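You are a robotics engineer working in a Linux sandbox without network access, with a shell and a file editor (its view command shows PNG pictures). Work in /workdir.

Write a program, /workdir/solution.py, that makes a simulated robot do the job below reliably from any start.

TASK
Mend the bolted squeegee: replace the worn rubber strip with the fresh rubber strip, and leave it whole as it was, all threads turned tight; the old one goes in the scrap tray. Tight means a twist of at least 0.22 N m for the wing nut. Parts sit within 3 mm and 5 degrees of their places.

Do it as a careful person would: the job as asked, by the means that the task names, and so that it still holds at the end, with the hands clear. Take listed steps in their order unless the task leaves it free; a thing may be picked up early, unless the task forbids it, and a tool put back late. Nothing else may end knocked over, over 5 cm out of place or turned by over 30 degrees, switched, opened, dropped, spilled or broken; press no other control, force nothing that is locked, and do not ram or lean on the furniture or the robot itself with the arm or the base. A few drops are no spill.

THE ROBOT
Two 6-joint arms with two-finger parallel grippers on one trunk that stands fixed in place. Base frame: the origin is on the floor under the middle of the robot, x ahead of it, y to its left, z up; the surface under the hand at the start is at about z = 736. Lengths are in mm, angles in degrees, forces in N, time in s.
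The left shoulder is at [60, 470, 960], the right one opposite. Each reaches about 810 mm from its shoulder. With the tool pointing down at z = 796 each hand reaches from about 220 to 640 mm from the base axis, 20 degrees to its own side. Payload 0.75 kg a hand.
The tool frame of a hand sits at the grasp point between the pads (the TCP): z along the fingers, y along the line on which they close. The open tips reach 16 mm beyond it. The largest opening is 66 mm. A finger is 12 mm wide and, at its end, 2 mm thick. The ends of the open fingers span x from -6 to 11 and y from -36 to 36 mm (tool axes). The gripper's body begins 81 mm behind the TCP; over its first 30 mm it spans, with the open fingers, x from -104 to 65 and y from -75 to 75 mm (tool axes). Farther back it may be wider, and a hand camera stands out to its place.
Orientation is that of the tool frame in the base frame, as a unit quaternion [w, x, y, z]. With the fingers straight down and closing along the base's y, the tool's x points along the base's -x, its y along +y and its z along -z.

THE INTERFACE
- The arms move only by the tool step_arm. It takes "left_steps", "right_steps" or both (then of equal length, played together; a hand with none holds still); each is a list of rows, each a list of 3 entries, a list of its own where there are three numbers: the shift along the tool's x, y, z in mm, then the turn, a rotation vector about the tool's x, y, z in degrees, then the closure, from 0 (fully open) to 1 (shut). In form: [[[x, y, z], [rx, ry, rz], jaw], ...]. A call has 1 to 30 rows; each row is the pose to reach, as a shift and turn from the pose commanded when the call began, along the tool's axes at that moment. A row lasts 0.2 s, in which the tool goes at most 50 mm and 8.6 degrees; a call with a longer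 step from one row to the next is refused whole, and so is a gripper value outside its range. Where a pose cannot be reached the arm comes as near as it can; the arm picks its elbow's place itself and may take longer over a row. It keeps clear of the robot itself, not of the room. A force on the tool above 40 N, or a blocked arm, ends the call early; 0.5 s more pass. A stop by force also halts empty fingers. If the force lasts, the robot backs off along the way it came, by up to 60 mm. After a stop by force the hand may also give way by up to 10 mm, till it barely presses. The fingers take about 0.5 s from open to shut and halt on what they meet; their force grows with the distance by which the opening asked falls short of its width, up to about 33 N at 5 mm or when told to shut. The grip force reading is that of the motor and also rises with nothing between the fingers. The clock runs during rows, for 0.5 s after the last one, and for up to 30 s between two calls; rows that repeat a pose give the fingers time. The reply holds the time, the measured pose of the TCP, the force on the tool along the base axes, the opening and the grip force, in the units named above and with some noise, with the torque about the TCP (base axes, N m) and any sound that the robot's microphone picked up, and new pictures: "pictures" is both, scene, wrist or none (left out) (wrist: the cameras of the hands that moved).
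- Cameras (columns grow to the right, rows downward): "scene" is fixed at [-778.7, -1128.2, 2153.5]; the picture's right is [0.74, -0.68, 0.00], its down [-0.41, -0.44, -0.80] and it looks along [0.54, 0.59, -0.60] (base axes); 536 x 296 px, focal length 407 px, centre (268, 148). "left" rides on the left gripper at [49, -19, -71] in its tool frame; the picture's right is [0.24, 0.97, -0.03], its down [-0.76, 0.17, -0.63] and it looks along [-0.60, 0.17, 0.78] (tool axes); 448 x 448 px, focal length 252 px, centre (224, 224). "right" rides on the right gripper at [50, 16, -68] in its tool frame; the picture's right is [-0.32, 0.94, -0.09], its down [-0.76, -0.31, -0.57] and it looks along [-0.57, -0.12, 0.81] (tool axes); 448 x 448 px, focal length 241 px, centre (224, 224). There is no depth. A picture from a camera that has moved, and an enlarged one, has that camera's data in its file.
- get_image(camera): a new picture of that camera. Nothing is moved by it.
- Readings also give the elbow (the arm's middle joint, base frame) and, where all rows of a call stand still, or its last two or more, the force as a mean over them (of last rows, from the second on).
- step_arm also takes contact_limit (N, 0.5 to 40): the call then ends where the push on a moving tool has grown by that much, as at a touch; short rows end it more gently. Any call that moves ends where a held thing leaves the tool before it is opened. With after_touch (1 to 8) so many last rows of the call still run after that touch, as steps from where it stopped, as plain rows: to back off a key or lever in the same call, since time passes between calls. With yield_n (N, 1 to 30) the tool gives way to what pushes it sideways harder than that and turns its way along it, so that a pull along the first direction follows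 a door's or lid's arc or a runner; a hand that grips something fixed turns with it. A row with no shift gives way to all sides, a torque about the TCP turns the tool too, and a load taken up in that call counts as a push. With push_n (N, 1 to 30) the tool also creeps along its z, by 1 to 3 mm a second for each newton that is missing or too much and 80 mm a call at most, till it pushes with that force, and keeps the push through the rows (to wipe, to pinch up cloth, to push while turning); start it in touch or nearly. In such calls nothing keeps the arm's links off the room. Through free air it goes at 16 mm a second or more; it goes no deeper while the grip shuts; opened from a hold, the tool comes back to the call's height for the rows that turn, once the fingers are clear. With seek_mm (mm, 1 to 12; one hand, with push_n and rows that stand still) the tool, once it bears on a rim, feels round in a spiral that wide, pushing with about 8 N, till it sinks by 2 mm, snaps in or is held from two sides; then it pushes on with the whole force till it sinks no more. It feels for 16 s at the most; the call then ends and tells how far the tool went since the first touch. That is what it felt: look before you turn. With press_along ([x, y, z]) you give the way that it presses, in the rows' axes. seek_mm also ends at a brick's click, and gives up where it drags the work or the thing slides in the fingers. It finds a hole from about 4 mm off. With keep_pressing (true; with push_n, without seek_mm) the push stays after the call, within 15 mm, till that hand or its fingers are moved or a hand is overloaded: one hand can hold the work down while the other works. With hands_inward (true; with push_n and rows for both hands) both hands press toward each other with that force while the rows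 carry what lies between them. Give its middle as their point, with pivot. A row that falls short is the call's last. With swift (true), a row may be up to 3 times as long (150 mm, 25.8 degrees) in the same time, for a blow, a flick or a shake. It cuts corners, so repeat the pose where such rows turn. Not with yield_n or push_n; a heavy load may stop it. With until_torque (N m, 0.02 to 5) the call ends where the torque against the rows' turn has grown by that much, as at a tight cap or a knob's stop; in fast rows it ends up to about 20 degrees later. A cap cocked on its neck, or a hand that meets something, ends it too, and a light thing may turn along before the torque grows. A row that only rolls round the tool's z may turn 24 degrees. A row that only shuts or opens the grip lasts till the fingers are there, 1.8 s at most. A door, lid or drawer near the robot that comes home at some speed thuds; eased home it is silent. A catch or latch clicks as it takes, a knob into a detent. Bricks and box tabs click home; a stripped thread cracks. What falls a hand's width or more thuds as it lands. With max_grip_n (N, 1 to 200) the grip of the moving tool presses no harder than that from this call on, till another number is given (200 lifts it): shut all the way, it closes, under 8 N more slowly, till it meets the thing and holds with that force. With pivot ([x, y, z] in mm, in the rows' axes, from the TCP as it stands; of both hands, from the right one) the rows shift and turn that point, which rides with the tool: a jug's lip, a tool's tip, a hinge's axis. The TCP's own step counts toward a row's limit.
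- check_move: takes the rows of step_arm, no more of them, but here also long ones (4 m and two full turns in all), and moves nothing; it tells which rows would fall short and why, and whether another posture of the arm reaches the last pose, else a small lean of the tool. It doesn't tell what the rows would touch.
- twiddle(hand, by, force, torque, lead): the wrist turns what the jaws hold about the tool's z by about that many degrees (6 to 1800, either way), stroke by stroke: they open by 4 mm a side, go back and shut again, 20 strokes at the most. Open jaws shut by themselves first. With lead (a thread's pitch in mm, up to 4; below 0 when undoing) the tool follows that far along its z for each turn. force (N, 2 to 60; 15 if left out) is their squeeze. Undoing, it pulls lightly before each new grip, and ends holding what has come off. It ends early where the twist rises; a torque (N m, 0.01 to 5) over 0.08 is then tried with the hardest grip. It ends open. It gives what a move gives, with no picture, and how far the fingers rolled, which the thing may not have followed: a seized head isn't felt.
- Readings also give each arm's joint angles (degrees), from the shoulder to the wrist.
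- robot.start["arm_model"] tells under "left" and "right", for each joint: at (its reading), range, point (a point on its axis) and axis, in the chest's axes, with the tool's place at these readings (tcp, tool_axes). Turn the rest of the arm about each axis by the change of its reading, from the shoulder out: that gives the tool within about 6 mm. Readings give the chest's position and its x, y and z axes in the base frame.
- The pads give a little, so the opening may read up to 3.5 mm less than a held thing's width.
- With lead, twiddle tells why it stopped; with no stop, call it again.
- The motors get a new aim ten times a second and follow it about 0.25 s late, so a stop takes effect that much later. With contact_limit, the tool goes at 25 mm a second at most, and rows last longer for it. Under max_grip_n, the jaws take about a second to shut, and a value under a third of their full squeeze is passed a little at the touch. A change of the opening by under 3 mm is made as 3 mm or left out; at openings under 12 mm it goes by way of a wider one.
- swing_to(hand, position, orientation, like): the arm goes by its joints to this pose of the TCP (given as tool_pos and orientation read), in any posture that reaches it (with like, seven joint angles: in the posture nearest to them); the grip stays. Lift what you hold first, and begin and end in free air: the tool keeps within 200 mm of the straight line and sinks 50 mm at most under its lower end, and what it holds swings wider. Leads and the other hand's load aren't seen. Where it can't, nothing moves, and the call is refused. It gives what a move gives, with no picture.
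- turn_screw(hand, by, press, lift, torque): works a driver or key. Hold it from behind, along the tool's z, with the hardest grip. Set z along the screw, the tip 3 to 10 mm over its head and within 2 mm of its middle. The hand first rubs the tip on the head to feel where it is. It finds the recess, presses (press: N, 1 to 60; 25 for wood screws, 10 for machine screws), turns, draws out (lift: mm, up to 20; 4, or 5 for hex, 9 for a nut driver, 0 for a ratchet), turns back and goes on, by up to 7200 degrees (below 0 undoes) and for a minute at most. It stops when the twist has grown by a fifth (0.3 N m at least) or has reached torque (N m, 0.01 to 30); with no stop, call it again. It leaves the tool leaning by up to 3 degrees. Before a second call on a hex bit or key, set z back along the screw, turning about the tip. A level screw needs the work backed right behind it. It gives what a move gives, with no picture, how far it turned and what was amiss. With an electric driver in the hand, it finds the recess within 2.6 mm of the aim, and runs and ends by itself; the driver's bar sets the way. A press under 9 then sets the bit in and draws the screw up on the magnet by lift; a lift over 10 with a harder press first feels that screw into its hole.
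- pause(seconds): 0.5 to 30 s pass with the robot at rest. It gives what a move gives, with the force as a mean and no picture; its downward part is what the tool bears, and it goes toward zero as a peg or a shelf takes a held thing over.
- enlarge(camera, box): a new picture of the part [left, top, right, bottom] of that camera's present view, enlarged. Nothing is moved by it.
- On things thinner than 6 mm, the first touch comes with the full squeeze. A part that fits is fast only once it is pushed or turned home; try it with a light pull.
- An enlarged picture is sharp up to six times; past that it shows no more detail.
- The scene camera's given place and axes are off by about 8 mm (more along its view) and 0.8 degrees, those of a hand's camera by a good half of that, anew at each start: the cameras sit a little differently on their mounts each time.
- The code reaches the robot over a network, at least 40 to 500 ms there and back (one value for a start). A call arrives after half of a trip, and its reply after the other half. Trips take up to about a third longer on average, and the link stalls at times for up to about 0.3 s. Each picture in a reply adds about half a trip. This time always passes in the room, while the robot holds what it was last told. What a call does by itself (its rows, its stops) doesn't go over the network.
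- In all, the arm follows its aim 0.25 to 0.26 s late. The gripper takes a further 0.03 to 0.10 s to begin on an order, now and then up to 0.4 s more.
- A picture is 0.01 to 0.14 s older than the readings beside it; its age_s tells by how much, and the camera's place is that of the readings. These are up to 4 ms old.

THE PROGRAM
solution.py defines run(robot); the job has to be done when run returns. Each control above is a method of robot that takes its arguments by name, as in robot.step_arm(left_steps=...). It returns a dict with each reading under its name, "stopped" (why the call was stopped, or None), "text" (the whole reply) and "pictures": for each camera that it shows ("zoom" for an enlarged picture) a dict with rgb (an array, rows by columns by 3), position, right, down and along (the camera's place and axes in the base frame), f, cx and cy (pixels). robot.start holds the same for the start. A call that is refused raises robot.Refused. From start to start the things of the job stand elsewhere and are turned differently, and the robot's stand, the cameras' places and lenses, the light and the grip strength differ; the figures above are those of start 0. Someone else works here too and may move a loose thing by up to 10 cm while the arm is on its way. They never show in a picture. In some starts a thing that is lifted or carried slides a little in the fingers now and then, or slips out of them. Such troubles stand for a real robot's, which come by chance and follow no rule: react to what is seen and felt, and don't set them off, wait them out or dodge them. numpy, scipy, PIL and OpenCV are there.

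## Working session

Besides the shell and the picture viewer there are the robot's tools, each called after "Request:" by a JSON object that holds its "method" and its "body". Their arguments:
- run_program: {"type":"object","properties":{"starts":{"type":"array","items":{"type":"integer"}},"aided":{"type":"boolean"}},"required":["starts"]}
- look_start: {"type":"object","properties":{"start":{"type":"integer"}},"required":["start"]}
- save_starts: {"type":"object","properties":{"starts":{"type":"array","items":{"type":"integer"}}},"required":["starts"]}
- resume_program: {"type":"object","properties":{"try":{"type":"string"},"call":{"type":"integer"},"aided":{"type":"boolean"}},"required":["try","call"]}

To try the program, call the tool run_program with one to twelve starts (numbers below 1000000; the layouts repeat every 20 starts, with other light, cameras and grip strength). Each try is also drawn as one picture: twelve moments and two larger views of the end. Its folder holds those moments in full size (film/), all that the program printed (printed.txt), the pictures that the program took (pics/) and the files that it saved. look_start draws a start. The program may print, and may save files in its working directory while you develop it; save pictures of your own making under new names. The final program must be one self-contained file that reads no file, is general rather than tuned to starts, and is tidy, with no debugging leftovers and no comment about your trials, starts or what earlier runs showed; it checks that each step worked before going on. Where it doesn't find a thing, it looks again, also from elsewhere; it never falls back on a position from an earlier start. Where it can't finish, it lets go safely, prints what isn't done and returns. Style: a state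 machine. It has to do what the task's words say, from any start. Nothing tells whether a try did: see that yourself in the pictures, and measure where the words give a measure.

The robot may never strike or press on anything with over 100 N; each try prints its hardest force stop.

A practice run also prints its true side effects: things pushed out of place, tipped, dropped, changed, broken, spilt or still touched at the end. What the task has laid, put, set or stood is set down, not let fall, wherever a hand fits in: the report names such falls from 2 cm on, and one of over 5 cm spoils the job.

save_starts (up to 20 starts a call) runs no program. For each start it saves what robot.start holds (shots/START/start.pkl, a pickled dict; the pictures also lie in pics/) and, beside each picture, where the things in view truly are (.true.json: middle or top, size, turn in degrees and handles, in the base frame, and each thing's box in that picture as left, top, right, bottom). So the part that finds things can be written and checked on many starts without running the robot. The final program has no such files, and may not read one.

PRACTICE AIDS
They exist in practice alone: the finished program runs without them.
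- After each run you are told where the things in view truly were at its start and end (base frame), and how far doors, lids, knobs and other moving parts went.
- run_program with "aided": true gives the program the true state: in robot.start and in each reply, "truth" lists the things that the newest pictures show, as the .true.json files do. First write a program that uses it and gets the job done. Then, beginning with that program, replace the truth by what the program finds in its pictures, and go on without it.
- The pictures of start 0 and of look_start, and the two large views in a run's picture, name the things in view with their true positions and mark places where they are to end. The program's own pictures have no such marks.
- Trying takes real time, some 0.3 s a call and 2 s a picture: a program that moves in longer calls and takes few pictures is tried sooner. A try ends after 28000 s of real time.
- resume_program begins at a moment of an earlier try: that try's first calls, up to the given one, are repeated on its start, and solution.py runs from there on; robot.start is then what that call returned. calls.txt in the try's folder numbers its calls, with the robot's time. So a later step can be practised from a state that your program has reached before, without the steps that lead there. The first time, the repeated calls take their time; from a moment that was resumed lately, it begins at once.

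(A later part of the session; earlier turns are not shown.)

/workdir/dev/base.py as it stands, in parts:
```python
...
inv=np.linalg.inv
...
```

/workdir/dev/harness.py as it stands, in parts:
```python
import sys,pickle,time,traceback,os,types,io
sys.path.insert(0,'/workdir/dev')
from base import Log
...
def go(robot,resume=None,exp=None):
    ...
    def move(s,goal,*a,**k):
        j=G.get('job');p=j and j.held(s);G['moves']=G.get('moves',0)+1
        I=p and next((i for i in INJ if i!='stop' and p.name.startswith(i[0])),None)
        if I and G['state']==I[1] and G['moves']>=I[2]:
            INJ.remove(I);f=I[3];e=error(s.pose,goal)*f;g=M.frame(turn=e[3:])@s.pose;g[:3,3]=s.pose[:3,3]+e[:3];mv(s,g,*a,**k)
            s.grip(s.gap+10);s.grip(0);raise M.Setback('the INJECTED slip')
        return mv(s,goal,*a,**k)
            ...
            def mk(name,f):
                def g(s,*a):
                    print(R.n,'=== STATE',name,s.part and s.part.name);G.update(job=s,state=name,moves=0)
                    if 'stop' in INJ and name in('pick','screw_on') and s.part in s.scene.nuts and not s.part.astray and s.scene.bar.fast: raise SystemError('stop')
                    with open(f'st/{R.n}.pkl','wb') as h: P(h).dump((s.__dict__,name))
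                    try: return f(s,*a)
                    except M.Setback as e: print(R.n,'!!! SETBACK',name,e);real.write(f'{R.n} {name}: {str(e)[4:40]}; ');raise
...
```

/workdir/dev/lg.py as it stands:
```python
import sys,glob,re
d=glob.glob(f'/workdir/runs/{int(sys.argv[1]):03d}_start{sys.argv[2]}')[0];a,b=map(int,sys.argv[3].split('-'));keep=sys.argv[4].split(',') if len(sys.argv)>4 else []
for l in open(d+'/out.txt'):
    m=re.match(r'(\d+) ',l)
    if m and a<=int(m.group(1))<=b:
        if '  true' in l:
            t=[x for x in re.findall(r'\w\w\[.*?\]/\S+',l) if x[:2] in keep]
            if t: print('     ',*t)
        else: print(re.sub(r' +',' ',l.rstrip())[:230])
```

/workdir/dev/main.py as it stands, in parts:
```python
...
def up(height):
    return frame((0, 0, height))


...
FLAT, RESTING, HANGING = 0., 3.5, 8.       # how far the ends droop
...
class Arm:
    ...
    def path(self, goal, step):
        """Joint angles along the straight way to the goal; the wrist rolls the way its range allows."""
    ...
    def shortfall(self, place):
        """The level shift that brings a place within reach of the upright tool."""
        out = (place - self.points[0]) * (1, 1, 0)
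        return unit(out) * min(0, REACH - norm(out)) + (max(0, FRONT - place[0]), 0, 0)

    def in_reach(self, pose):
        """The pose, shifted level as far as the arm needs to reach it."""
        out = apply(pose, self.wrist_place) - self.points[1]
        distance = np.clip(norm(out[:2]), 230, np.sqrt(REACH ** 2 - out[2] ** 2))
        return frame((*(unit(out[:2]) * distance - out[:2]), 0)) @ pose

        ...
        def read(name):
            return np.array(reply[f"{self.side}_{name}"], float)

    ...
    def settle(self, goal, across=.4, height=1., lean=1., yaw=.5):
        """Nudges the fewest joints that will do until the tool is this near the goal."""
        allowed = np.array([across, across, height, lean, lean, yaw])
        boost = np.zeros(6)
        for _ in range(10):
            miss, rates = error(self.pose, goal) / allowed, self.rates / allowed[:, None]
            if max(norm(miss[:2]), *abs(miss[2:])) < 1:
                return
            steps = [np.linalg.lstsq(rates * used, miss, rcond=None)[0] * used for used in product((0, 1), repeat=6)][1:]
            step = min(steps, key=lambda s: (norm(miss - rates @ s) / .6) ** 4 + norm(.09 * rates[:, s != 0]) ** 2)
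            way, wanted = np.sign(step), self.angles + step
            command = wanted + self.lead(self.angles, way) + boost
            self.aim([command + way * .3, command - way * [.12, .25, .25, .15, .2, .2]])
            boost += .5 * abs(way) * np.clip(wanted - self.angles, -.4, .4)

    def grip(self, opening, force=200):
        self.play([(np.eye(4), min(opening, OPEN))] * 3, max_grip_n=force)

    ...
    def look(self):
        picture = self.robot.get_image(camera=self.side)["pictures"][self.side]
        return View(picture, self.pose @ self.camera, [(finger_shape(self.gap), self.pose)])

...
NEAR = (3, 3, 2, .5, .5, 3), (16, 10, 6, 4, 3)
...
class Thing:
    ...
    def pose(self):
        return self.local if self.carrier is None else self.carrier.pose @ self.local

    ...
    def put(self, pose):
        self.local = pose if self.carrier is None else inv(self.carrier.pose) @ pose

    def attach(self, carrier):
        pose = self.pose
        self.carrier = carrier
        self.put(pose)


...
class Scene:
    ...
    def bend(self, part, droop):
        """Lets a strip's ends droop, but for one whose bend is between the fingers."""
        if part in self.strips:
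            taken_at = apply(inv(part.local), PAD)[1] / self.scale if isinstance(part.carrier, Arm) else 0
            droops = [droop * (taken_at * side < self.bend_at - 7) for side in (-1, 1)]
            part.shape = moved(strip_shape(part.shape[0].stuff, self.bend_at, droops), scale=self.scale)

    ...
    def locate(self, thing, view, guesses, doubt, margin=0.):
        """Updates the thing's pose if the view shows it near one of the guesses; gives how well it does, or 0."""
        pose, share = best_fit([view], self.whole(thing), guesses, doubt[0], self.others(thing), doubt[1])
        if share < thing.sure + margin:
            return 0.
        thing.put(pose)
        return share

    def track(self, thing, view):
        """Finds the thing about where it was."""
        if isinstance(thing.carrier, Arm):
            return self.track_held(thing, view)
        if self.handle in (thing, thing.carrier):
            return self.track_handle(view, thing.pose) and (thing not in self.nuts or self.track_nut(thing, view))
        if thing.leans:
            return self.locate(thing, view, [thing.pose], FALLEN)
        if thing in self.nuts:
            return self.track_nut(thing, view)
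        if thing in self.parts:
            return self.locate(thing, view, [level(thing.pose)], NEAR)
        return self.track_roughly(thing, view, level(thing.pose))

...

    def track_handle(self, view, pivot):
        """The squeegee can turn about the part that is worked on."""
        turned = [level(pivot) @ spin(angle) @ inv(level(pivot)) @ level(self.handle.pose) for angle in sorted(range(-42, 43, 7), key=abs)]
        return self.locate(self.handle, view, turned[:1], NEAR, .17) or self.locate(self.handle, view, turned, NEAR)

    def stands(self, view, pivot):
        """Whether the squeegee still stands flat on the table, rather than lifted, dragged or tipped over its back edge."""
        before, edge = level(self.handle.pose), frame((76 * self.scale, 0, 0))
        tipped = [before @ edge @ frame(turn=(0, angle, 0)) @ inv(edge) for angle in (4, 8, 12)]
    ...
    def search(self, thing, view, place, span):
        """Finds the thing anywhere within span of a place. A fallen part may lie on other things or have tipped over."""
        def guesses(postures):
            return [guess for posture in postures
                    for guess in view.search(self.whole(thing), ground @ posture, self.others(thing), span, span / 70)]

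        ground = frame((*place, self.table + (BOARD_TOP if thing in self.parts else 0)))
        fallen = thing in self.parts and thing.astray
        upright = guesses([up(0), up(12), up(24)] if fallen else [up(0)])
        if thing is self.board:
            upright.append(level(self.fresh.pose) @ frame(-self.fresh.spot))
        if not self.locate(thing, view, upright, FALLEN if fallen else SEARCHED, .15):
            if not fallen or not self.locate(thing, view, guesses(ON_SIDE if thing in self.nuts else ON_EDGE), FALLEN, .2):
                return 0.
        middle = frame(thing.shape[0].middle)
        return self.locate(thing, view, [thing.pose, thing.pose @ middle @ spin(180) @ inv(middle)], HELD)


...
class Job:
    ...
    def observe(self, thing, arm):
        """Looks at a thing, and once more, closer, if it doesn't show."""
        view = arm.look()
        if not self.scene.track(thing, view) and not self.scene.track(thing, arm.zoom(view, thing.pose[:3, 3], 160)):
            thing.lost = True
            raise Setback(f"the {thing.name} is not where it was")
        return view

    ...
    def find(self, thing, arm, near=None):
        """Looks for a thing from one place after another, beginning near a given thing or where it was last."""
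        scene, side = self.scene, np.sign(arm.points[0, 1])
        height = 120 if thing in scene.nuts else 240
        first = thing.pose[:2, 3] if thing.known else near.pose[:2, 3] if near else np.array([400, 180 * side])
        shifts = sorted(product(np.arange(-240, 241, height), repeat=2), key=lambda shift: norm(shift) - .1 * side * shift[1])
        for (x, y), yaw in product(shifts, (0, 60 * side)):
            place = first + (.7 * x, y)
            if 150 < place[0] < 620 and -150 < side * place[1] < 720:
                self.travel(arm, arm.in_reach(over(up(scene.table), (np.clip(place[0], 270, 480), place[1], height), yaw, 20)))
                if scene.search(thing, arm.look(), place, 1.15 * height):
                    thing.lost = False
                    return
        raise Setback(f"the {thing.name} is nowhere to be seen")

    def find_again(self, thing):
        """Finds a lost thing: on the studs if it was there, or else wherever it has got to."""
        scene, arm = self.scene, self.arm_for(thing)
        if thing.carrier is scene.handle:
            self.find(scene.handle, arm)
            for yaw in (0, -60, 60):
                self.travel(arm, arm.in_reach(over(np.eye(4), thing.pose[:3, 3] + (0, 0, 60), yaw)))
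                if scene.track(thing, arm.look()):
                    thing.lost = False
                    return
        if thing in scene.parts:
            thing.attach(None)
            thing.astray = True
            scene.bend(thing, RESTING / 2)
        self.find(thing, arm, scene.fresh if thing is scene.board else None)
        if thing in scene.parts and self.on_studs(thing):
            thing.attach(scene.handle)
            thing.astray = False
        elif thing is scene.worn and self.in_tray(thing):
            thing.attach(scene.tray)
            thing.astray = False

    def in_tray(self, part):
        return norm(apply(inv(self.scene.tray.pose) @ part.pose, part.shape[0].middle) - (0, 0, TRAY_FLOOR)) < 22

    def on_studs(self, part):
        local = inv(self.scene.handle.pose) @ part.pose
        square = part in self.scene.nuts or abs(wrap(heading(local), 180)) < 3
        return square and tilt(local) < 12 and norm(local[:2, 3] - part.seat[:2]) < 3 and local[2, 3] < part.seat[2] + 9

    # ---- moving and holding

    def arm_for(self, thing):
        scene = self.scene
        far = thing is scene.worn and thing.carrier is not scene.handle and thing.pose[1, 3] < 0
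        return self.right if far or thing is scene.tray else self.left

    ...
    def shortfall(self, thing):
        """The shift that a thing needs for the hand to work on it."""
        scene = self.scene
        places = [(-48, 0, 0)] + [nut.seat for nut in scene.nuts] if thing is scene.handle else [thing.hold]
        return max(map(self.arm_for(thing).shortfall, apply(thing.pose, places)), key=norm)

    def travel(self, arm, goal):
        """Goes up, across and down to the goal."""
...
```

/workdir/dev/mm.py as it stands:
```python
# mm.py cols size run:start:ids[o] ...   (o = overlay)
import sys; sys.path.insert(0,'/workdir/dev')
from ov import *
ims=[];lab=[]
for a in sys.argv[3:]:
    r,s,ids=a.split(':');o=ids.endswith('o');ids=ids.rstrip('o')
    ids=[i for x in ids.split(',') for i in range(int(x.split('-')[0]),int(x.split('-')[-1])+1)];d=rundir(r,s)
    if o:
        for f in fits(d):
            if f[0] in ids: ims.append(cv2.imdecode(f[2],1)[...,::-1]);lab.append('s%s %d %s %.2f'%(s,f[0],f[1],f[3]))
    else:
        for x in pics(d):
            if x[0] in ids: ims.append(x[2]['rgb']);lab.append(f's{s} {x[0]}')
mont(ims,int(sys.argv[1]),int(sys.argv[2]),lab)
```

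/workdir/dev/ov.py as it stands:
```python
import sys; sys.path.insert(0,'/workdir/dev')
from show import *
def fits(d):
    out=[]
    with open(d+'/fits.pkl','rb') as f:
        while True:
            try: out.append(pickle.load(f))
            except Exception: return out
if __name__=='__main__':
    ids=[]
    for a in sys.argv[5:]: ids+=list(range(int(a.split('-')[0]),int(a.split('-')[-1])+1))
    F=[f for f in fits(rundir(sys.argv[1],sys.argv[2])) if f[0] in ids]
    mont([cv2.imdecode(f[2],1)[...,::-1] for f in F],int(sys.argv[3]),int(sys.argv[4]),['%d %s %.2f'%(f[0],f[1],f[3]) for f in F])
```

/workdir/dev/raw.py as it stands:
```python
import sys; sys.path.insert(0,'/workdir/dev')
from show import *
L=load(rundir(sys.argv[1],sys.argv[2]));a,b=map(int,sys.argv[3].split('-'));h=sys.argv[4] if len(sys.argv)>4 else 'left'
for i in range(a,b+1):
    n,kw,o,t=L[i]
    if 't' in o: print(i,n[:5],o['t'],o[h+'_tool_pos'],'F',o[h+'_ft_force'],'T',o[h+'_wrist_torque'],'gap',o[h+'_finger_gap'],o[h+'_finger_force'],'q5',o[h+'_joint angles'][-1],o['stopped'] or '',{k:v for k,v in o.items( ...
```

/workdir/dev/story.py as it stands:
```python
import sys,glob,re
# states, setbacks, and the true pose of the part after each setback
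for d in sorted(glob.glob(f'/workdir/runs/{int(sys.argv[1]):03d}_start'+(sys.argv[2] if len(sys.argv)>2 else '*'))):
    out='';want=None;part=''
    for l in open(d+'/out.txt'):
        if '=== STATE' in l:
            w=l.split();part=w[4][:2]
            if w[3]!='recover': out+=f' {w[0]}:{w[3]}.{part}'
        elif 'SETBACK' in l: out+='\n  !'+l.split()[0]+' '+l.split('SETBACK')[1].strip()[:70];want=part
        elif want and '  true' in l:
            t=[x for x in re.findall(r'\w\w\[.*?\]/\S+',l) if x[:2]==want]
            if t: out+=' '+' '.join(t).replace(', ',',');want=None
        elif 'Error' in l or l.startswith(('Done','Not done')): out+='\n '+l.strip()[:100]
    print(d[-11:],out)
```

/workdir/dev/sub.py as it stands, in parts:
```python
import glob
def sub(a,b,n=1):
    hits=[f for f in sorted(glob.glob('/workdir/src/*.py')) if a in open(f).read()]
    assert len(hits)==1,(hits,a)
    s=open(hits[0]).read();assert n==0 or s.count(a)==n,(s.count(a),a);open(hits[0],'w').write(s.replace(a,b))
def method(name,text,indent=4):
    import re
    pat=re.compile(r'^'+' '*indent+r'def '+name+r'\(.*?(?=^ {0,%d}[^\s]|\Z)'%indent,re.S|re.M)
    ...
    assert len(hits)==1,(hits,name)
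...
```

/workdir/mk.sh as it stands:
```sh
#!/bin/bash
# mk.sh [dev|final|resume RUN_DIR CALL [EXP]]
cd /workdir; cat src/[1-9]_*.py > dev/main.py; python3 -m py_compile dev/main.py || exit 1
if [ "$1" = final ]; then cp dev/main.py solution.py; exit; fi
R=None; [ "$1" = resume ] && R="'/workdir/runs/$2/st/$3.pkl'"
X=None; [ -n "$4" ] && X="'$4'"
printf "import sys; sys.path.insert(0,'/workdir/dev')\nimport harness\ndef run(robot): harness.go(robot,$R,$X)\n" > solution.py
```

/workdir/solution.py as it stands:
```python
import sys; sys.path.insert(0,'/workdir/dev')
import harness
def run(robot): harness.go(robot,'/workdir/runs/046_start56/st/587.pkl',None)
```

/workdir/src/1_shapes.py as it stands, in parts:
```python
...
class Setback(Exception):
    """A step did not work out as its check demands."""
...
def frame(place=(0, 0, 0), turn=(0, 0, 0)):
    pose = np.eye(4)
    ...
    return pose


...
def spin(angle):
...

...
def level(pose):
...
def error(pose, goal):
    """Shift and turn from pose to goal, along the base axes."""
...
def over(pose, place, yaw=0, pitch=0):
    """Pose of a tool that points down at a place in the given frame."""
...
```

```bash
cd /workdir; python3 dev/lg.py 51 56 714-738 bo | grep -E "SEE|bo\[" | cut -c1-130 | uniq | head -24; echo; python3 dev/lg.py 51 56 836-869 bo,cl | grep -E "SEE|bo\[" | cut -c1-130 | uniq
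```

```text
      bo[359, 271, 767]/-66/0
714 SEE fresh strip 0.95 [288.9 232.3 767.5] h 26.8 d [ 0.6 1.1 -0.6 1.5 -0.3 0.6] loc [ 4.6 13.2 19.8]
      bo[359, 271, 767]/-66/0
716 SEE fresh strip 0.95 [291.1 229.1 803.2] h 24.3 d [ 0.1 -0.1 -0.3 0. -0. -0. ] loc [ 4.5 13.2 20.1]
      bo[359, 271, 767]/-66/0
717 SEE squeegee 0.39 FAIL [325. 243.6 744.4] h 25.6 d [ 1.3 -0.1 0.2 0. 0. 1.3]
717 SEE squeegee 0.52 FAIL [323.8 243.2 744.3] h 30.6 d [ 0.1 -0.5 0.1 0. -0. -0.7]
718 SEE squeegee 0.32 FAIL [324.6 243.1 744.3] h 25.0 d [ 0.9 -0.7 0.1 0.1 0. 0.7]
718 SEE squeegee 0.42 FAIL [323.3 243.2 744.1] h 30.9 d [-0.4 -0.6 -0.1 0. -0. -0.4]
      bo[359, 271, 767]/-66/0
725 SEE squeegee 0.34 FAIL [364.7 463.4 747.4] h -176.7 d [12.3 2.8 3.2 0. 0. 3.3]
      bo[359, 271, 767]/-66/0
727 SEE squeegee 0.52 FAIL [325.2 217. 733.6] h -70.6 d [-11.7 2.2 -10.7 0.4 -0.2 -0.6]
      bo[359, 271, 767]/-66/0
729 SEE squeegee 0.25 FAIL [528. 506.9 737.3] h 9.6 d [-5.2 -6.8 -6.9 -0.6 -0.3 -0.4]
      bo[359, 271, 767]/-66/0
731 SEE squeegee no guess
      bo[359, 271, 767]/-66/0
733 SEE squeegee 0.42 FAIL [171.6 88.3 757.3] h -1.4 d [ 0.1 -1.7 13.1 -1.1 0.1 -1.4]
      bo[359, 271, 767]/-66/0
735 SEE squeegee 0.82 [332.2 245.2 743.4] h 22.7 d [-2.9 8.5 -0.9 -0.5 -0.9 2.7]
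735 SEE squeegee 0.82 [332.2 245.2 743.3] h 22.7 d [-0. 0. -0. 0. -0.1 0. ]
      bo[359, 271, 767]/-66/0
738 SEE fresh strip 0.94 [299.3 231.3 804.5] h 22.9 d [ 0.2 -0.4 -0.1 -0. -0. 0. ] loc [ 4.1 13.2 20.2]

      bo[359, 272, 767]/-66/0 cl[296, 246, 809]/-66/8
837 SEE clamp bar 0.90 [298.7 237.7 804.5] h 22.5 d [ 0.2 -0.3 -0.3 -0.1 -0.1 -0.1] loc [ 8.6 -0.3 20.8]
      bo[359, 272, 767]/-66/0 cl[296, 246, 809]/-66/8
838 SEE squeegee 0.85 [333.5 249.1 744.4] h 22.7 d [ 0.9 -1. 0.1 0.1 -0.1 0.2]
      bo[359, 272, 767]/-66/0 cl[329, 259, 773]/-66/0
849 SEE clamp bar 0.24 FAIL [315.3 243.3 767.2] h 9.9 d [-0.6 -0.8 0.4 0.2 -0.7 -0.1]
849 SEE clamp bar no guess
      bo[359, 272, 767]/-66/0 cl[329, 259, 773]/-66/0
851 SEE clamp bar 0.37 FAIL [237.2 457.1 755.8] h -176.7 d [-3.7 0. 1.1 1.3 -2.2 3.3]
851 SEE clamp bar 0.38 FAIL [236.3 448.8 769.8] h -175.9 d [-4. -0.4 0.8 1.5 -1. 3.2]
      bo[359, 272, 767]/-66/0 cl[329, 259, 773]/-66/0
853 SEE clamp bar 0.25 FAIL [603.6 503.5 778.5] h 9.8 d [-0. -0.3 -0.2 0.1 1.3 -0.2]
853 SEE clamp bar no guess
      bo[359, 272, 767]/-66/0 cl[329, 259, 773]/-66/0
855 SEE clamp bar no guess
      bo[359, 272, 767]/-66/0 cl[329, 259, 773]/-66/0
857 SEE clamp bar 0.94 [328.7 246.9 777. ] h 21.1 d [ 3.4 2.8 -1.7 -5.6 0.3 1.2]
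857 SEE clamp bar 0.94 [328.7 247. 776.7] h 21.0 d [ 0.1 0.1 -0.2 -0.1 -0. -0. ]
      bo[359, 272, 767]/-66/0 cl[329, 259, 773]/-66/0
860 SEE clamp bar 0.85 [331.5 250.3 769.8] h 22.6 d [ 2.8 3.3 -7. 0.1 0.2 1.5]
      bo[359, 272, 767]/-66/0 cl[329, 259, 773]/-66/0
863 SEE clamp bar 0.88 [332.5 250.1 767.3] h 22.6 d [ 0.9 -0.2 -2.5 0.1 0.1 0. ]
      bo[359, 272, 767]/-66/0 cl[330, 259, 796]/-66/0
869 SEE clamp bar 0.93 [332.3 250.1 789.9] h 22.3 d [ 0.4 0.2 -0.4 0.1 0.3 -0. ] loc [ 4.9 0.1 19.7]
```

```bash
cd /workdir; cat > dev/p1.py <<'EOF'
import sys; sys.path.insert(0,'/workdir/dev')
from sub import *
method('track_handle','''
    def track_handle(self, view, pivot):
        """The squeegee can turn about the part that is worked on, or be nudged."""
        before, pivot = level(self.handle.pose), level(pivot)
        turned = [pivot @ spin(angle) @ inv(pivot) @ before for angle in range(-42, 43, 7)]
        nudged = [before @ spin(way) @ frame((9, 0, 0), (0, 0, -way)) for way in range(0, 360, 60)]
        return self.locate(self.handle, view, [before], NEAR, .17) or self.locate(self.handle, view, turned + nudged, NEAR)
''')
sub("""        if thing is self.board:
            upright.append(""","""        if fallen:
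            upright.append(self.handle.pose @ frame(thing.seat))
        if thing is self.board:
            upright.append(""")
method('find_again','''
    def find_again(self, thing):
        """Finds a lost thing: on the studs if it was there, or else wherever it has got to."""
        scene, arm = self.scene, self.arm_for(thing)
        if thing not in scene.parts:
            return self.find(thing, arm, scene.fresh if thing is scene.board else None)
        if thing.carrier is scene.handle:
            self.find(scene.handle, arm)
            if self.look_closely(thing, arm):
                thing.lost = False
                return None
        thing.attach(None)
        thing.astray = True
        scene.bend(thing, RESTING / 2)
        self.find(thing, arm)
        self.look_closely(thing, arm)
        if norm(error(thing.pose, scene.handle.pose @ frame(thing.seat))[:2]) < 40:
            scene.track(scene.handle, arm.look())
        if self.on_studs(thing) or thing is scene.worn and self.in_tray(thing):
            thing.attach(scene.handle if self.on_studs(thing) else scene.tray)
            thing.astray = False
        return None

    def look_closely(self, part, arm):
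        """Whether the part shows from close above it, from one side or another."""
        for yaw in (0, -60, 60):
            self.travel(arm, arm.in_reach(over(up(75), part.pose[:3, 3], yaw)))
            if self.scene.track(part, arm.look()):
                return True
        return False
''')
sub("""        if thing not in scene.parts:
            return self.find(thing, arm, scene.fresh if thing is scene.board else None)
""","""        if thing not in scene.parts:
            self.find(thing, arm, scene.fresh if thing is scene.board else None)
            return
""")
sub("""                thing.lost = False
                return None
""","""                thing.lost = False
                return
""")
sub("""            thing.astray = False
        return None
""","""            thing.astray = False
""")
EOF
python3 dev/p1.py; echo "[('wi','park',1,.5),('wi','park',3,.8),('wi','park',2,.6),('wi','park',3,1)]" > dev/inject; sed -i "s/^                    if 'stop' in INJ and/                    if 'nutstop' in INJ and len(INJ)==1 and name=='unscrew' and not s.part.astray: raise SystemError('stop')\n&/" dev/harness.py;  echo "[('wi','park',3,.8),('wi','park',2,.6),('wi','park',3,1),'nutstop']" > dev/inject; c=$(grep "STATE park wing" runs/046_start37/out.txt | head -1| cut -d' ' -f1); ./mk.sh resume 046_start37 $c; echo $c; python3 - <<'EOF'
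s=open('/workdir/dev/harness.py').read()
s=s.replace("if I and G['state']==I[1] and G['moves']>=I[2]:","if I and G['state']==I[1] and G['moves']>=I[2] and not (p.name[0:2]=='wi' and p.astray):")
open('/workdir/dev/harness.py','w').write(s)
EOF
```

```text
150
```

Request:
{"method": "resume_program", "body": {"try": "046_start37", "call": 150, "aided": true}}

```text
start 37: the program ran to its end; ended at 357 s after 84 calls; force stops 0; side effects: the hand isn't clear of sq nut2; picture: runs/052_start37/film.png
truly, at the start (base frame, mm): bolted squeegee middle [346.0, 103.0, 762.0], turned -72.0 degrees; fresh rubber strip middle [303.0, 391.0, 764.0], turned -89.0 degrees; clamp bar middle [316.0, 93.0, 767.0], turned -72.0 degrees; wing nut middle [294.0, 162.0, 783.0], turned 39.0 degrees; wing nut middle [317.0, 93.0, 783.0], turned 92.0 degrees; wing nut middle [339.0, 24.0, 784.0], turned -136.0 degrees; worn rubber strip middle [305.0, 89.0, 758.0], turned -72.0 degrees; scrap top [392.0, -184.0, 745.0], turned -109.0 degrees; scrap tray middle [392.0, -184.0, 756.0], turned -109.0 degrees; squeegee parts board middle [412.0, 392.0, 752.0], turned -89.0 degrees; leaflet middle [710.0, 140.0, 874.0], turned -92.0 degrees
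truly, at the end (base frame, mm): bolted squeegee middle [346.0, 102.0, 762.0], turned -71.0 degrees; fresh rubber strip middle [303.0, 391.0, 764.0], turned -89.0 degrees; clamp bar middle [317.0, 92.0, 767.0], turned -72.0 degrees; wing nut middle [486.0, 310.0, 763.0], turned 93.0 degrees; worn rubber strip middle [305.0, 89.0, 758.0], turned -72.0 degrees; scrap top [392.0, -184.0, 745.0], turned -109.0 degrees; squeegee parts board middle [412.0, 392.0, 752.0], turned -89.0 degrees; leaflet middle [710.0, 140.0, 874.0], turned -92.0 degrees; scrap tray middle [392.0, -184.0, 756.0], turned -109.0 degrees
156 park: INJECTED slip; 179 park: INJECTED slip; 204 park: INJECTED slip; SystemError: stop
```

```bash
cd /workdir; python3 dev/story.py 52 | cut -c1-250
```

```text
052_start37  150:park.wi
  !156 park the INJECTED slip wi[294,160,783]/40/0 wi[317,92,783]/93/0 wi[464,327,763]/90/0 166:pick.wi 175:park.wi
  !179 park the INJECTED slip wi[294,160,783]/40/0 wi[317,92,783]/93/0 wi[414,366,763]/91/0 189:pick.wi 198:park.wi
  !204 park the INJECTED slip wi[294,160,783]/40/0 wi[317,92,783]/93/0 wi[485,309,763]/91/0 214:pick.wi 223:park.wi 234:unscrew.wi
 if 'nutstop' in INJ and len(INJ)==1 and name=='unscrew' and not s.part.astray: raise SystemError('st
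 SystemError: stop
```

```bash
cd /workdir; python3 - <<'EOF'
s=open('/workdir/dev/harness.py').read()
s=s.replace("            s.grip(s.gap+10);","            if len(I)>4: mv(s,M.over(np.eye(4),s.pose[:3,3]+I[5],0,-I[4]))\n            s.grip(s.gap+10);")
open('/workdir/dev/harness.py','w').write(s)
EOF
echo "[('wi','park',3,1,55,(10,30,0)),('wi','park',3,.8,70,(20,60,10)),('wi','park',2,.08),'nutstop']" > dev/inject
```

```text
(no output)
```

Request:
{"method": "resume_program", "body": {"try": "046_start37", "call": 150, "aided": true}}

```text
start 37: the program ran to its end; ended at 626 s after 259 calls; force stops 2, the hardest at 50 N; side effects: none; picture: runs/053_start37/film.png
truly, at the start (base frame, mm): bolted squeegee middle [346.0, 103.0, 762.0], turned -72.0 degrees; fresh rubber strip middle [303.0, 391.0, 764.0], turned -89.0 degrees; clamp bar middle [316.0, 93.0, 767.0], turned -72.0 degrees; wing nut middle [294.0, 162.0, 783.0], turned 39.0 degrees; wing nut middle [317.0, 93.0, 783.0], turned 92.0 degrees; wing nut middle [339.0, 24.0, 784.0], turned -136.0 degrees; worn rubber strip middle [305.0, 89.0, 758.0], turned -72.0 degrees; scrap top [392.0, -184.0, 745.0], turned -109.0 degrees; scrap tray middle [392.0, -184.0, 756.0], turned -109.0 degrees; squeegee parts board middle [412.0, 392.0, 752.0], turned -89.0 degrees; leaflet middle [710.0, 140.0, 874.0], turned -92.0 degrees
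truly, at the end (base frame, mm): bolted squeegee middle [346.0, 102.0, 762.0], turned -71.0 degrees; fresh rubber strip middle [304.0, 391.0, 764.0], turned -89.0 degrees; clamp bar middle [316.0, 92.0, 767.0], turned -71.0 degrees; wing nut middle [482.0, 477.0, 763.0], turned 91.0 degrees; worn rubber strip middle [304.0, 88.0, 758.0], turned -71.0 degrees; scrap top [392.0, -184.0, 745.0], turned -109.0 degrees; squeegee parts board middle [413.0, 392.0, 752.0], turned -89.0 degrees; scrap tray middle [392.0, -184.0, 756.0], turned -109.0 degrees; leaflet middle [710.0, 140.0, 874.0], turned -92.0 degrees; twine spool middle [886.0, 601.0, 789.0], turned 145.0 degrees
157 park: INJECTED slip; 315 park:  hand out of reach, approached as fa; 322 park:  hand out of reach, approached as fa; 332 park: INJECTED slip; 355 pick: ped in row 2 (left hand): the force ; 374 pick: ped in row 2 (left hand): the force ; SystemError: stop
```

```bash
cd /workdir; python3 dev/story.py 53 | sed 's/wi\[29.,1..,783\][^ ]* wi\[31.,9.,783\][^ ]*//' | cut -c1-250
```

```text
053_start37  150:park.wi
  !157 park the INJECTED slip wi[485,327,760]/115/90 167:pick_tipped.wi 180:park.wi 192:unscrew.wi 309:park.wi
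  !315 park left hand out of reach, approached as far as the arm can: row 7 ( 320:park.wi
  !322 park left hand out of reach, approached as far as the arm can: row 1 ( 327:park.wi wi[381,394,868]/89/1 wi[484,308,763]/-71/0
  !332 park the INJECTED slip wi[388,400,763]/89/0 342:pick.wi
  !355 pick stopped in row 2 (left hand): the force on the tool passed its li 361:pick.wi wi[388,400,763]/89/0
  !374 pick stopped in row 2 (left hand): the force on the tool passed its li 380:pick.wi wi[388,400,763]/89/0 398:park.wi 409:unscrew.wi
 if 'nutstop' in INJ and len(INJ)==1 and name=='unscrew' and not s.part.astray: raise SystemError('st
 SystemError: stop
```

```bash
cd /workdir; python3 dev/lg.py 53 37 338-398 | grep -v " r " | cut -c1-130 | sed -n '1,12p;30,44p'; python3 dev/raw.py 53 37 346-354 | cut -c1-80; python3 dev/mm.py 3 448 53:37:340,347,175,192o
```

```text
338 l move [397.3 395.7 873.6] err [ 0. 0. 0. 0. -0. 0.] q5 11
339 l move [396.9 395.6 857.6] err [-0.2 0.3 1.5 -0.1 0.2 0.4] q5 7
340 SEE wing nut 0.83 [397. 396. 747.5] h 176.2 d [ 0.1 0.4 -0.6 -2.2 0.6 6.2]
340 SEE wing nut 0.85 [397.1 395.9 747.4] h 176.4 d [ 0. -0. -0.1 -0.1 -0. 0.3]
341 l move [397.1 395.9 822.4] err [ 0.5 -0.8 -0.3 0.2 -0.1 -0. ] q5 10
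342 SEE wing nut 0.88 [398.2 396.3 748. ] h 177.8 d [ 1.1 0.4 0.6 -0. 0. 1.4]
342 === STATE pick wing nut
343 l move [398.2 396.3 802.9] err [-0. -1. 0.5 -0. -0.1 -0. ] q5 8
344 SEE wing nut 0.87 [398.7 396.5 748.5] h 177.7 d [ 0.5 0.2 0.5 -0. 0. -0.2]
345 l move [398.7 396.5 793.4] err [-0.2 -0.9 0.2 -0.1 -0.1 -0.2] q5 8
346 l move [398.7 396.5 773.4] err [ 0.3 -1. -3.9 -0.2 0. -0.4] q5 9
347 SEE wing nut 0.87 [399. 396.8 749.4] h 177.5 d [ 0.3 0.3 0.9 -0. 0. -0.1]
383 l move [397.9 396.4 794.9] err [-0.1 0.1 0.9 -0.1 -0. -0. ] q5 9
384 l move [397.9 396.4 774.9] err [-0.5 0.1 -2.1 -0.2 -0. -0.2] q5 9
385 SEE wing nut 0.89 [398.1 396.6 750.4] h 178.0 d [ 0.2 0.2 0.3 -0. 0. -0.1]
395 l settle 10 [-0.5 0.1 -1.7 -0.1 -0. -0. ]
396 l grip 0 34.1
397 l move [399.5 400.3 802.2] err [-0.1 0.4 1.1 -0.1 -0.2 -0. ] q5 8
398 SEE wing nut 0.90 [398.6 400.2 775.7] h 177.7 d [ 0.5 3.9 1.3 -0.8 1. -0.3] loc [ 0.9 0.1 25.5]
398 === STATE park wing nut
346 step_ 546.9 [389.1, 403.9, 777.2] F [-3.6, 1.2, 21.5] T [0.51, 0.53, 0.18] g
348 step_ 548.6 [389.2, 403.7, 777.1] F [-6.8, 1.3, 17.1] T [0.48, 0.02, 0.27] g
349 step_ 549.8 [389.3, 403.8, 777.1] F [-8.3, 2.3, 20.0] T [0.47, -0.04, 0.2] g
350 step_ 551.0 [389.4, 403.7, 777.1] F [-10.3, 1.8, 22.2] T [0.56, -0.19, 0.29]
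351 step_ 552.1 [389.4, 403.7, 777.1] F [-11.6, 2.7, 25.9] T [0.62, 0.08, 0.31] 
352 step_ 553.3 [389.5, 403.8, 777.1] F [-14.7, 3.4, 29.8] T [0.7, -0.3, 0.38] g
353 step_ 554.5 [389.5, 403.8, 777.2] F [-19.2, 4.1, 32.9] T [0.92, -0.11, 0.36]
354 step_ 555.7 [389.3, 403.8, 777.3] F [4.0, -0.9, 5.6] T [0.19, 0.04, 0.13] ga
```

View /workdir/pics/m.png

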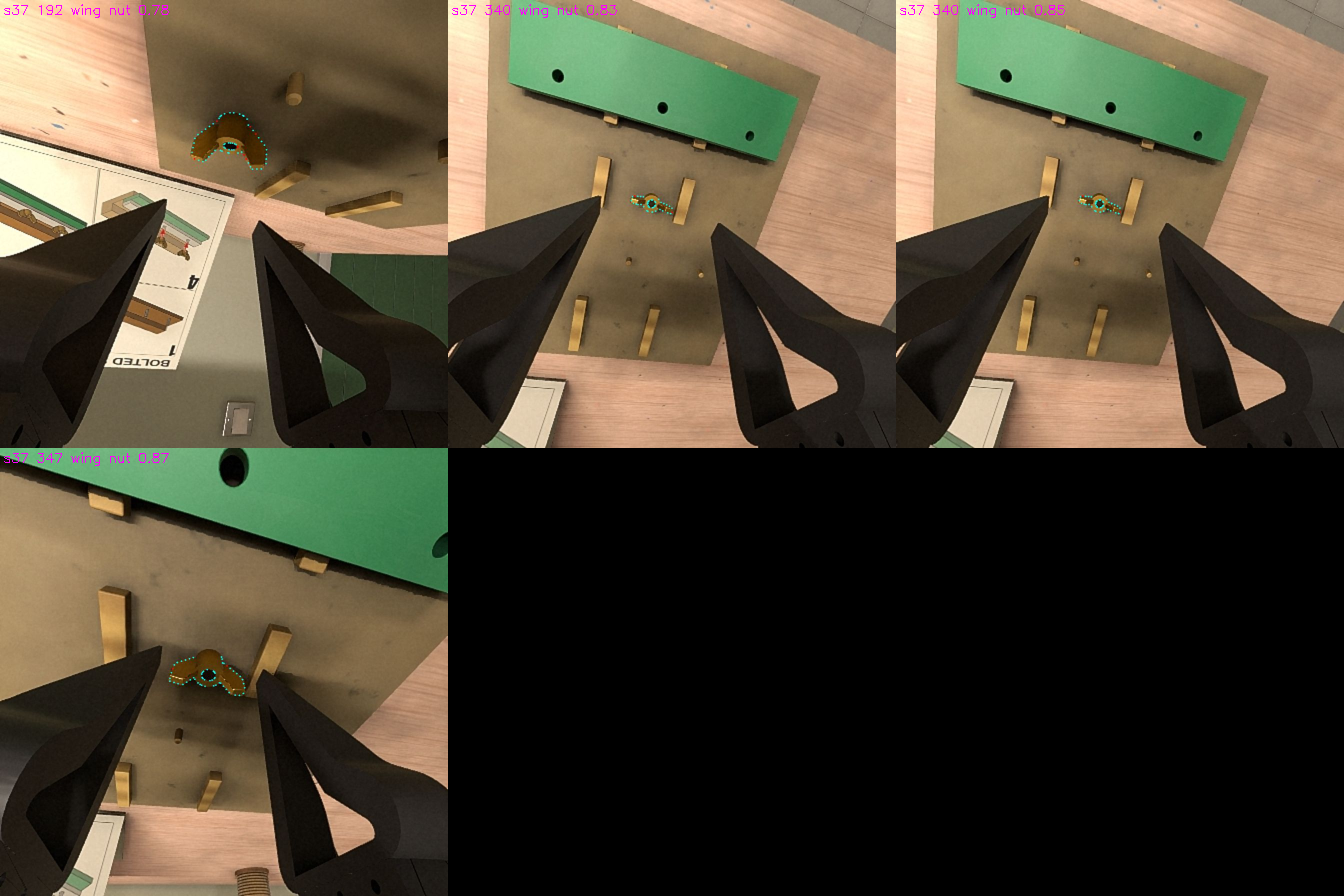

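```bash
cd /workdir; cat > dev/p1.py <<'EOF'
import sys; sys.path.insert(0,'/workdir/dev')
from sub import *
sub("boost += .5 * abs(way) * np.clip(wanted - self.angles, -.4, .4)","boost = np.clip(boost + .5 * abs(way) * np.clip(wanted - self.angles, -.4, .4), -.7, .7)")
sub("""        if scene.track(thing, arm.look()):
            thing.lost = False
        return self.choose
""","""        thing.lost = False
        self.observe(thing, arm)
        if norm(self.shortfall(thing)) >= norm(shift):
            raise Setback(f"the {thing.name} has come no nearer")
        return self.choose
""")
sub("""        self.find(thing, arm)
        self.look_closely(thing, arm)
""","""        before = thing.pose
        self.find(thing, arm)
        self.look_closely(thing, arm)
        if thing is scene.bar and thing.pose[:3, 1] @ before[:3, 1] < 0:
            thing.put(thing.pose @ spin(180))
""")
EOF
python3 dev/p1.py; echo "[]" > dev/inject; echo 10 > dev/limit; sed -n 1,22p src/5_job.py; grep -n "^STUDS" -B3 -A8 src/1_shapes.py; awk 'length>130' src/*.py | wc -l; python3 -m pyflakes dev/main.py 2>&1 | head
```

```text
# --------------------------------------------------------------------- job

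CRUISE = 100.         # height of a travelling TCP over the table
ASIDE = -36.          # shift along the squeegee's x at which a held part leaves it in view
STEADY, HOLD_DOWN = 4., 9.       # N that keep the squeegee from turning with a nut
SEATING = 16.                    # N that push a strip or the bar down the studs
SNUG, TIGHT = .06, .4            # N m; the latter with a margin over the .22 asked for
WING_SLACK = 33.      # turn from square at which fingers on a nut's hub meet a wing
LEAN, NUT_LEAN = 28., 45.        # how far the tool may lean near the table; and when it stands a nut up
LADEN = 5.            # sag of an arm that bears the squeegee
BINDING = 16.         # droop of a strip's end that is caught on its stud
SETBACKS = 30

HANDLE_STATIONS = ((10, 0, 150), 0), ((0, -60, 100), 0), ((0, -30, 100), -70), ((0, 60, 100), -70), ((0, 60, 100), 20)
STRIP_STATIONS = ((0, 0, 110), 0), ((-12, 40, 70), -80)
TRAY_STATIONS = ((-40, 0, 170), 0), ((-40, 0, 100), 0), ((0, 60, 120), -80), ((0, -60, 120), 80), ((0, -30, 90), 90)


class Job:
    """The state machine. Each state is a method that does one step, checks it and returns the next state."""

    def __init__(self, robot):
158-
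159-# Sizes before scaling. Each part's origin is the middle of its (middle) hole on its underside;
160-# the squeegee's is on the table under the middle stud, with x toward its grip.
161:STUDS = (0, 70, -70)                       # the middle nut goes on first: it keeps the bar on all three
162-STRIP_SEAT, BAR_SEAT, NUT_SEAT, STUD_TOP = 12, 21, 29, 40
163-BOARD_TOP, REST_TOP, TRAY_FLOOR, TRAY_TOP = 10.5, 19.5, 4, 29
164-SHORT = .97                                # scale under which a strip counts as short
165-BENDS = 33, 20                             # how far from its middle a short and a long strip bend
166-FLAT, RESTING, HANGING = 0., 3.5, 8.       # how far the ends droop
167-WING_SPAN, HUB_WIDTH, PITCH = 34.1, 14.2, 1.
168-
169-
2
python3.13: No module named pyflakes
```

```bash
cd /workdir; python3 - <<'EOF'
import re
p='src/5_job.py';s=open(p).read()
a=s.index('CRUISE = 100.');b=s.index('HANDLE_STATIONS')
s=s[:a]+'''CRUISE = 100.                    # height of a travelling TCP over the table
ASIDE = -36.                     # shift at which a held part leaves the squeegee in view
LEAN, NUT_LEAN = 28., 45.        # how far the tool may lean near the table, and when it stands a nut up
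STEADY, HOLD_DOWN = 4., 9.       # N that keep the squeegee from turning with a nut
SEATING = 16.                    # N that push a strip or the bar down the studs
SNUG, TIGHT = .06, .4            # N m; the latter with a margin over the .22 asked for
WING_SLACK = 33.                 # turn from square at which fingers on a nut's hub meet a wing
LADEN = 5.                       # sag of an arm that bears the squeegee
BINDING = 16.                    # droop of a strip's end that is caught on its stud
SETBACKS = 30                    # how many are borne before giving up

# Places over a thing, each with a yaw, from which it is surveyed.
'''+s[b:]
open(p,'w').write(s)
EOF
awk 'length>128 {print FILENAME": "$0}' src/*.py; ./mk.sh final; wc -l solution.py
```

```text
src/1_shapes.py:     rests = [block(xs, (y - 4.3, y + 4.3), (BOARD_TOP, REST_TOP), REST) for xs in ((-50, -11), (88, 141)) for y in (-35.5, 35.5)]
src/4_scene.py:             part.seat, part.spot, part.hold, part.width = (size * factor for size in (part.seat, part.spot, part.hold, part.width))
src/5_job.py:         return steepened(tool, footprint[np.argmax(footprint @ tool[:3, 2])], NUT_LEAN if self.part in self.scene.nuts else LEAN)
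src/5_job.py:             width, grasp = thing.width, inv(level(thing.pose)) @ arm.handier(up(-3) @ tips @ lean @ inv(tips) @ self.grasp(thing))
src/5_job.py:                 print(f"Not done: the {part.name} is not", "in the scrap tray." if part is self.scene.worn else "fast in its place.")
1566 solution.py
```

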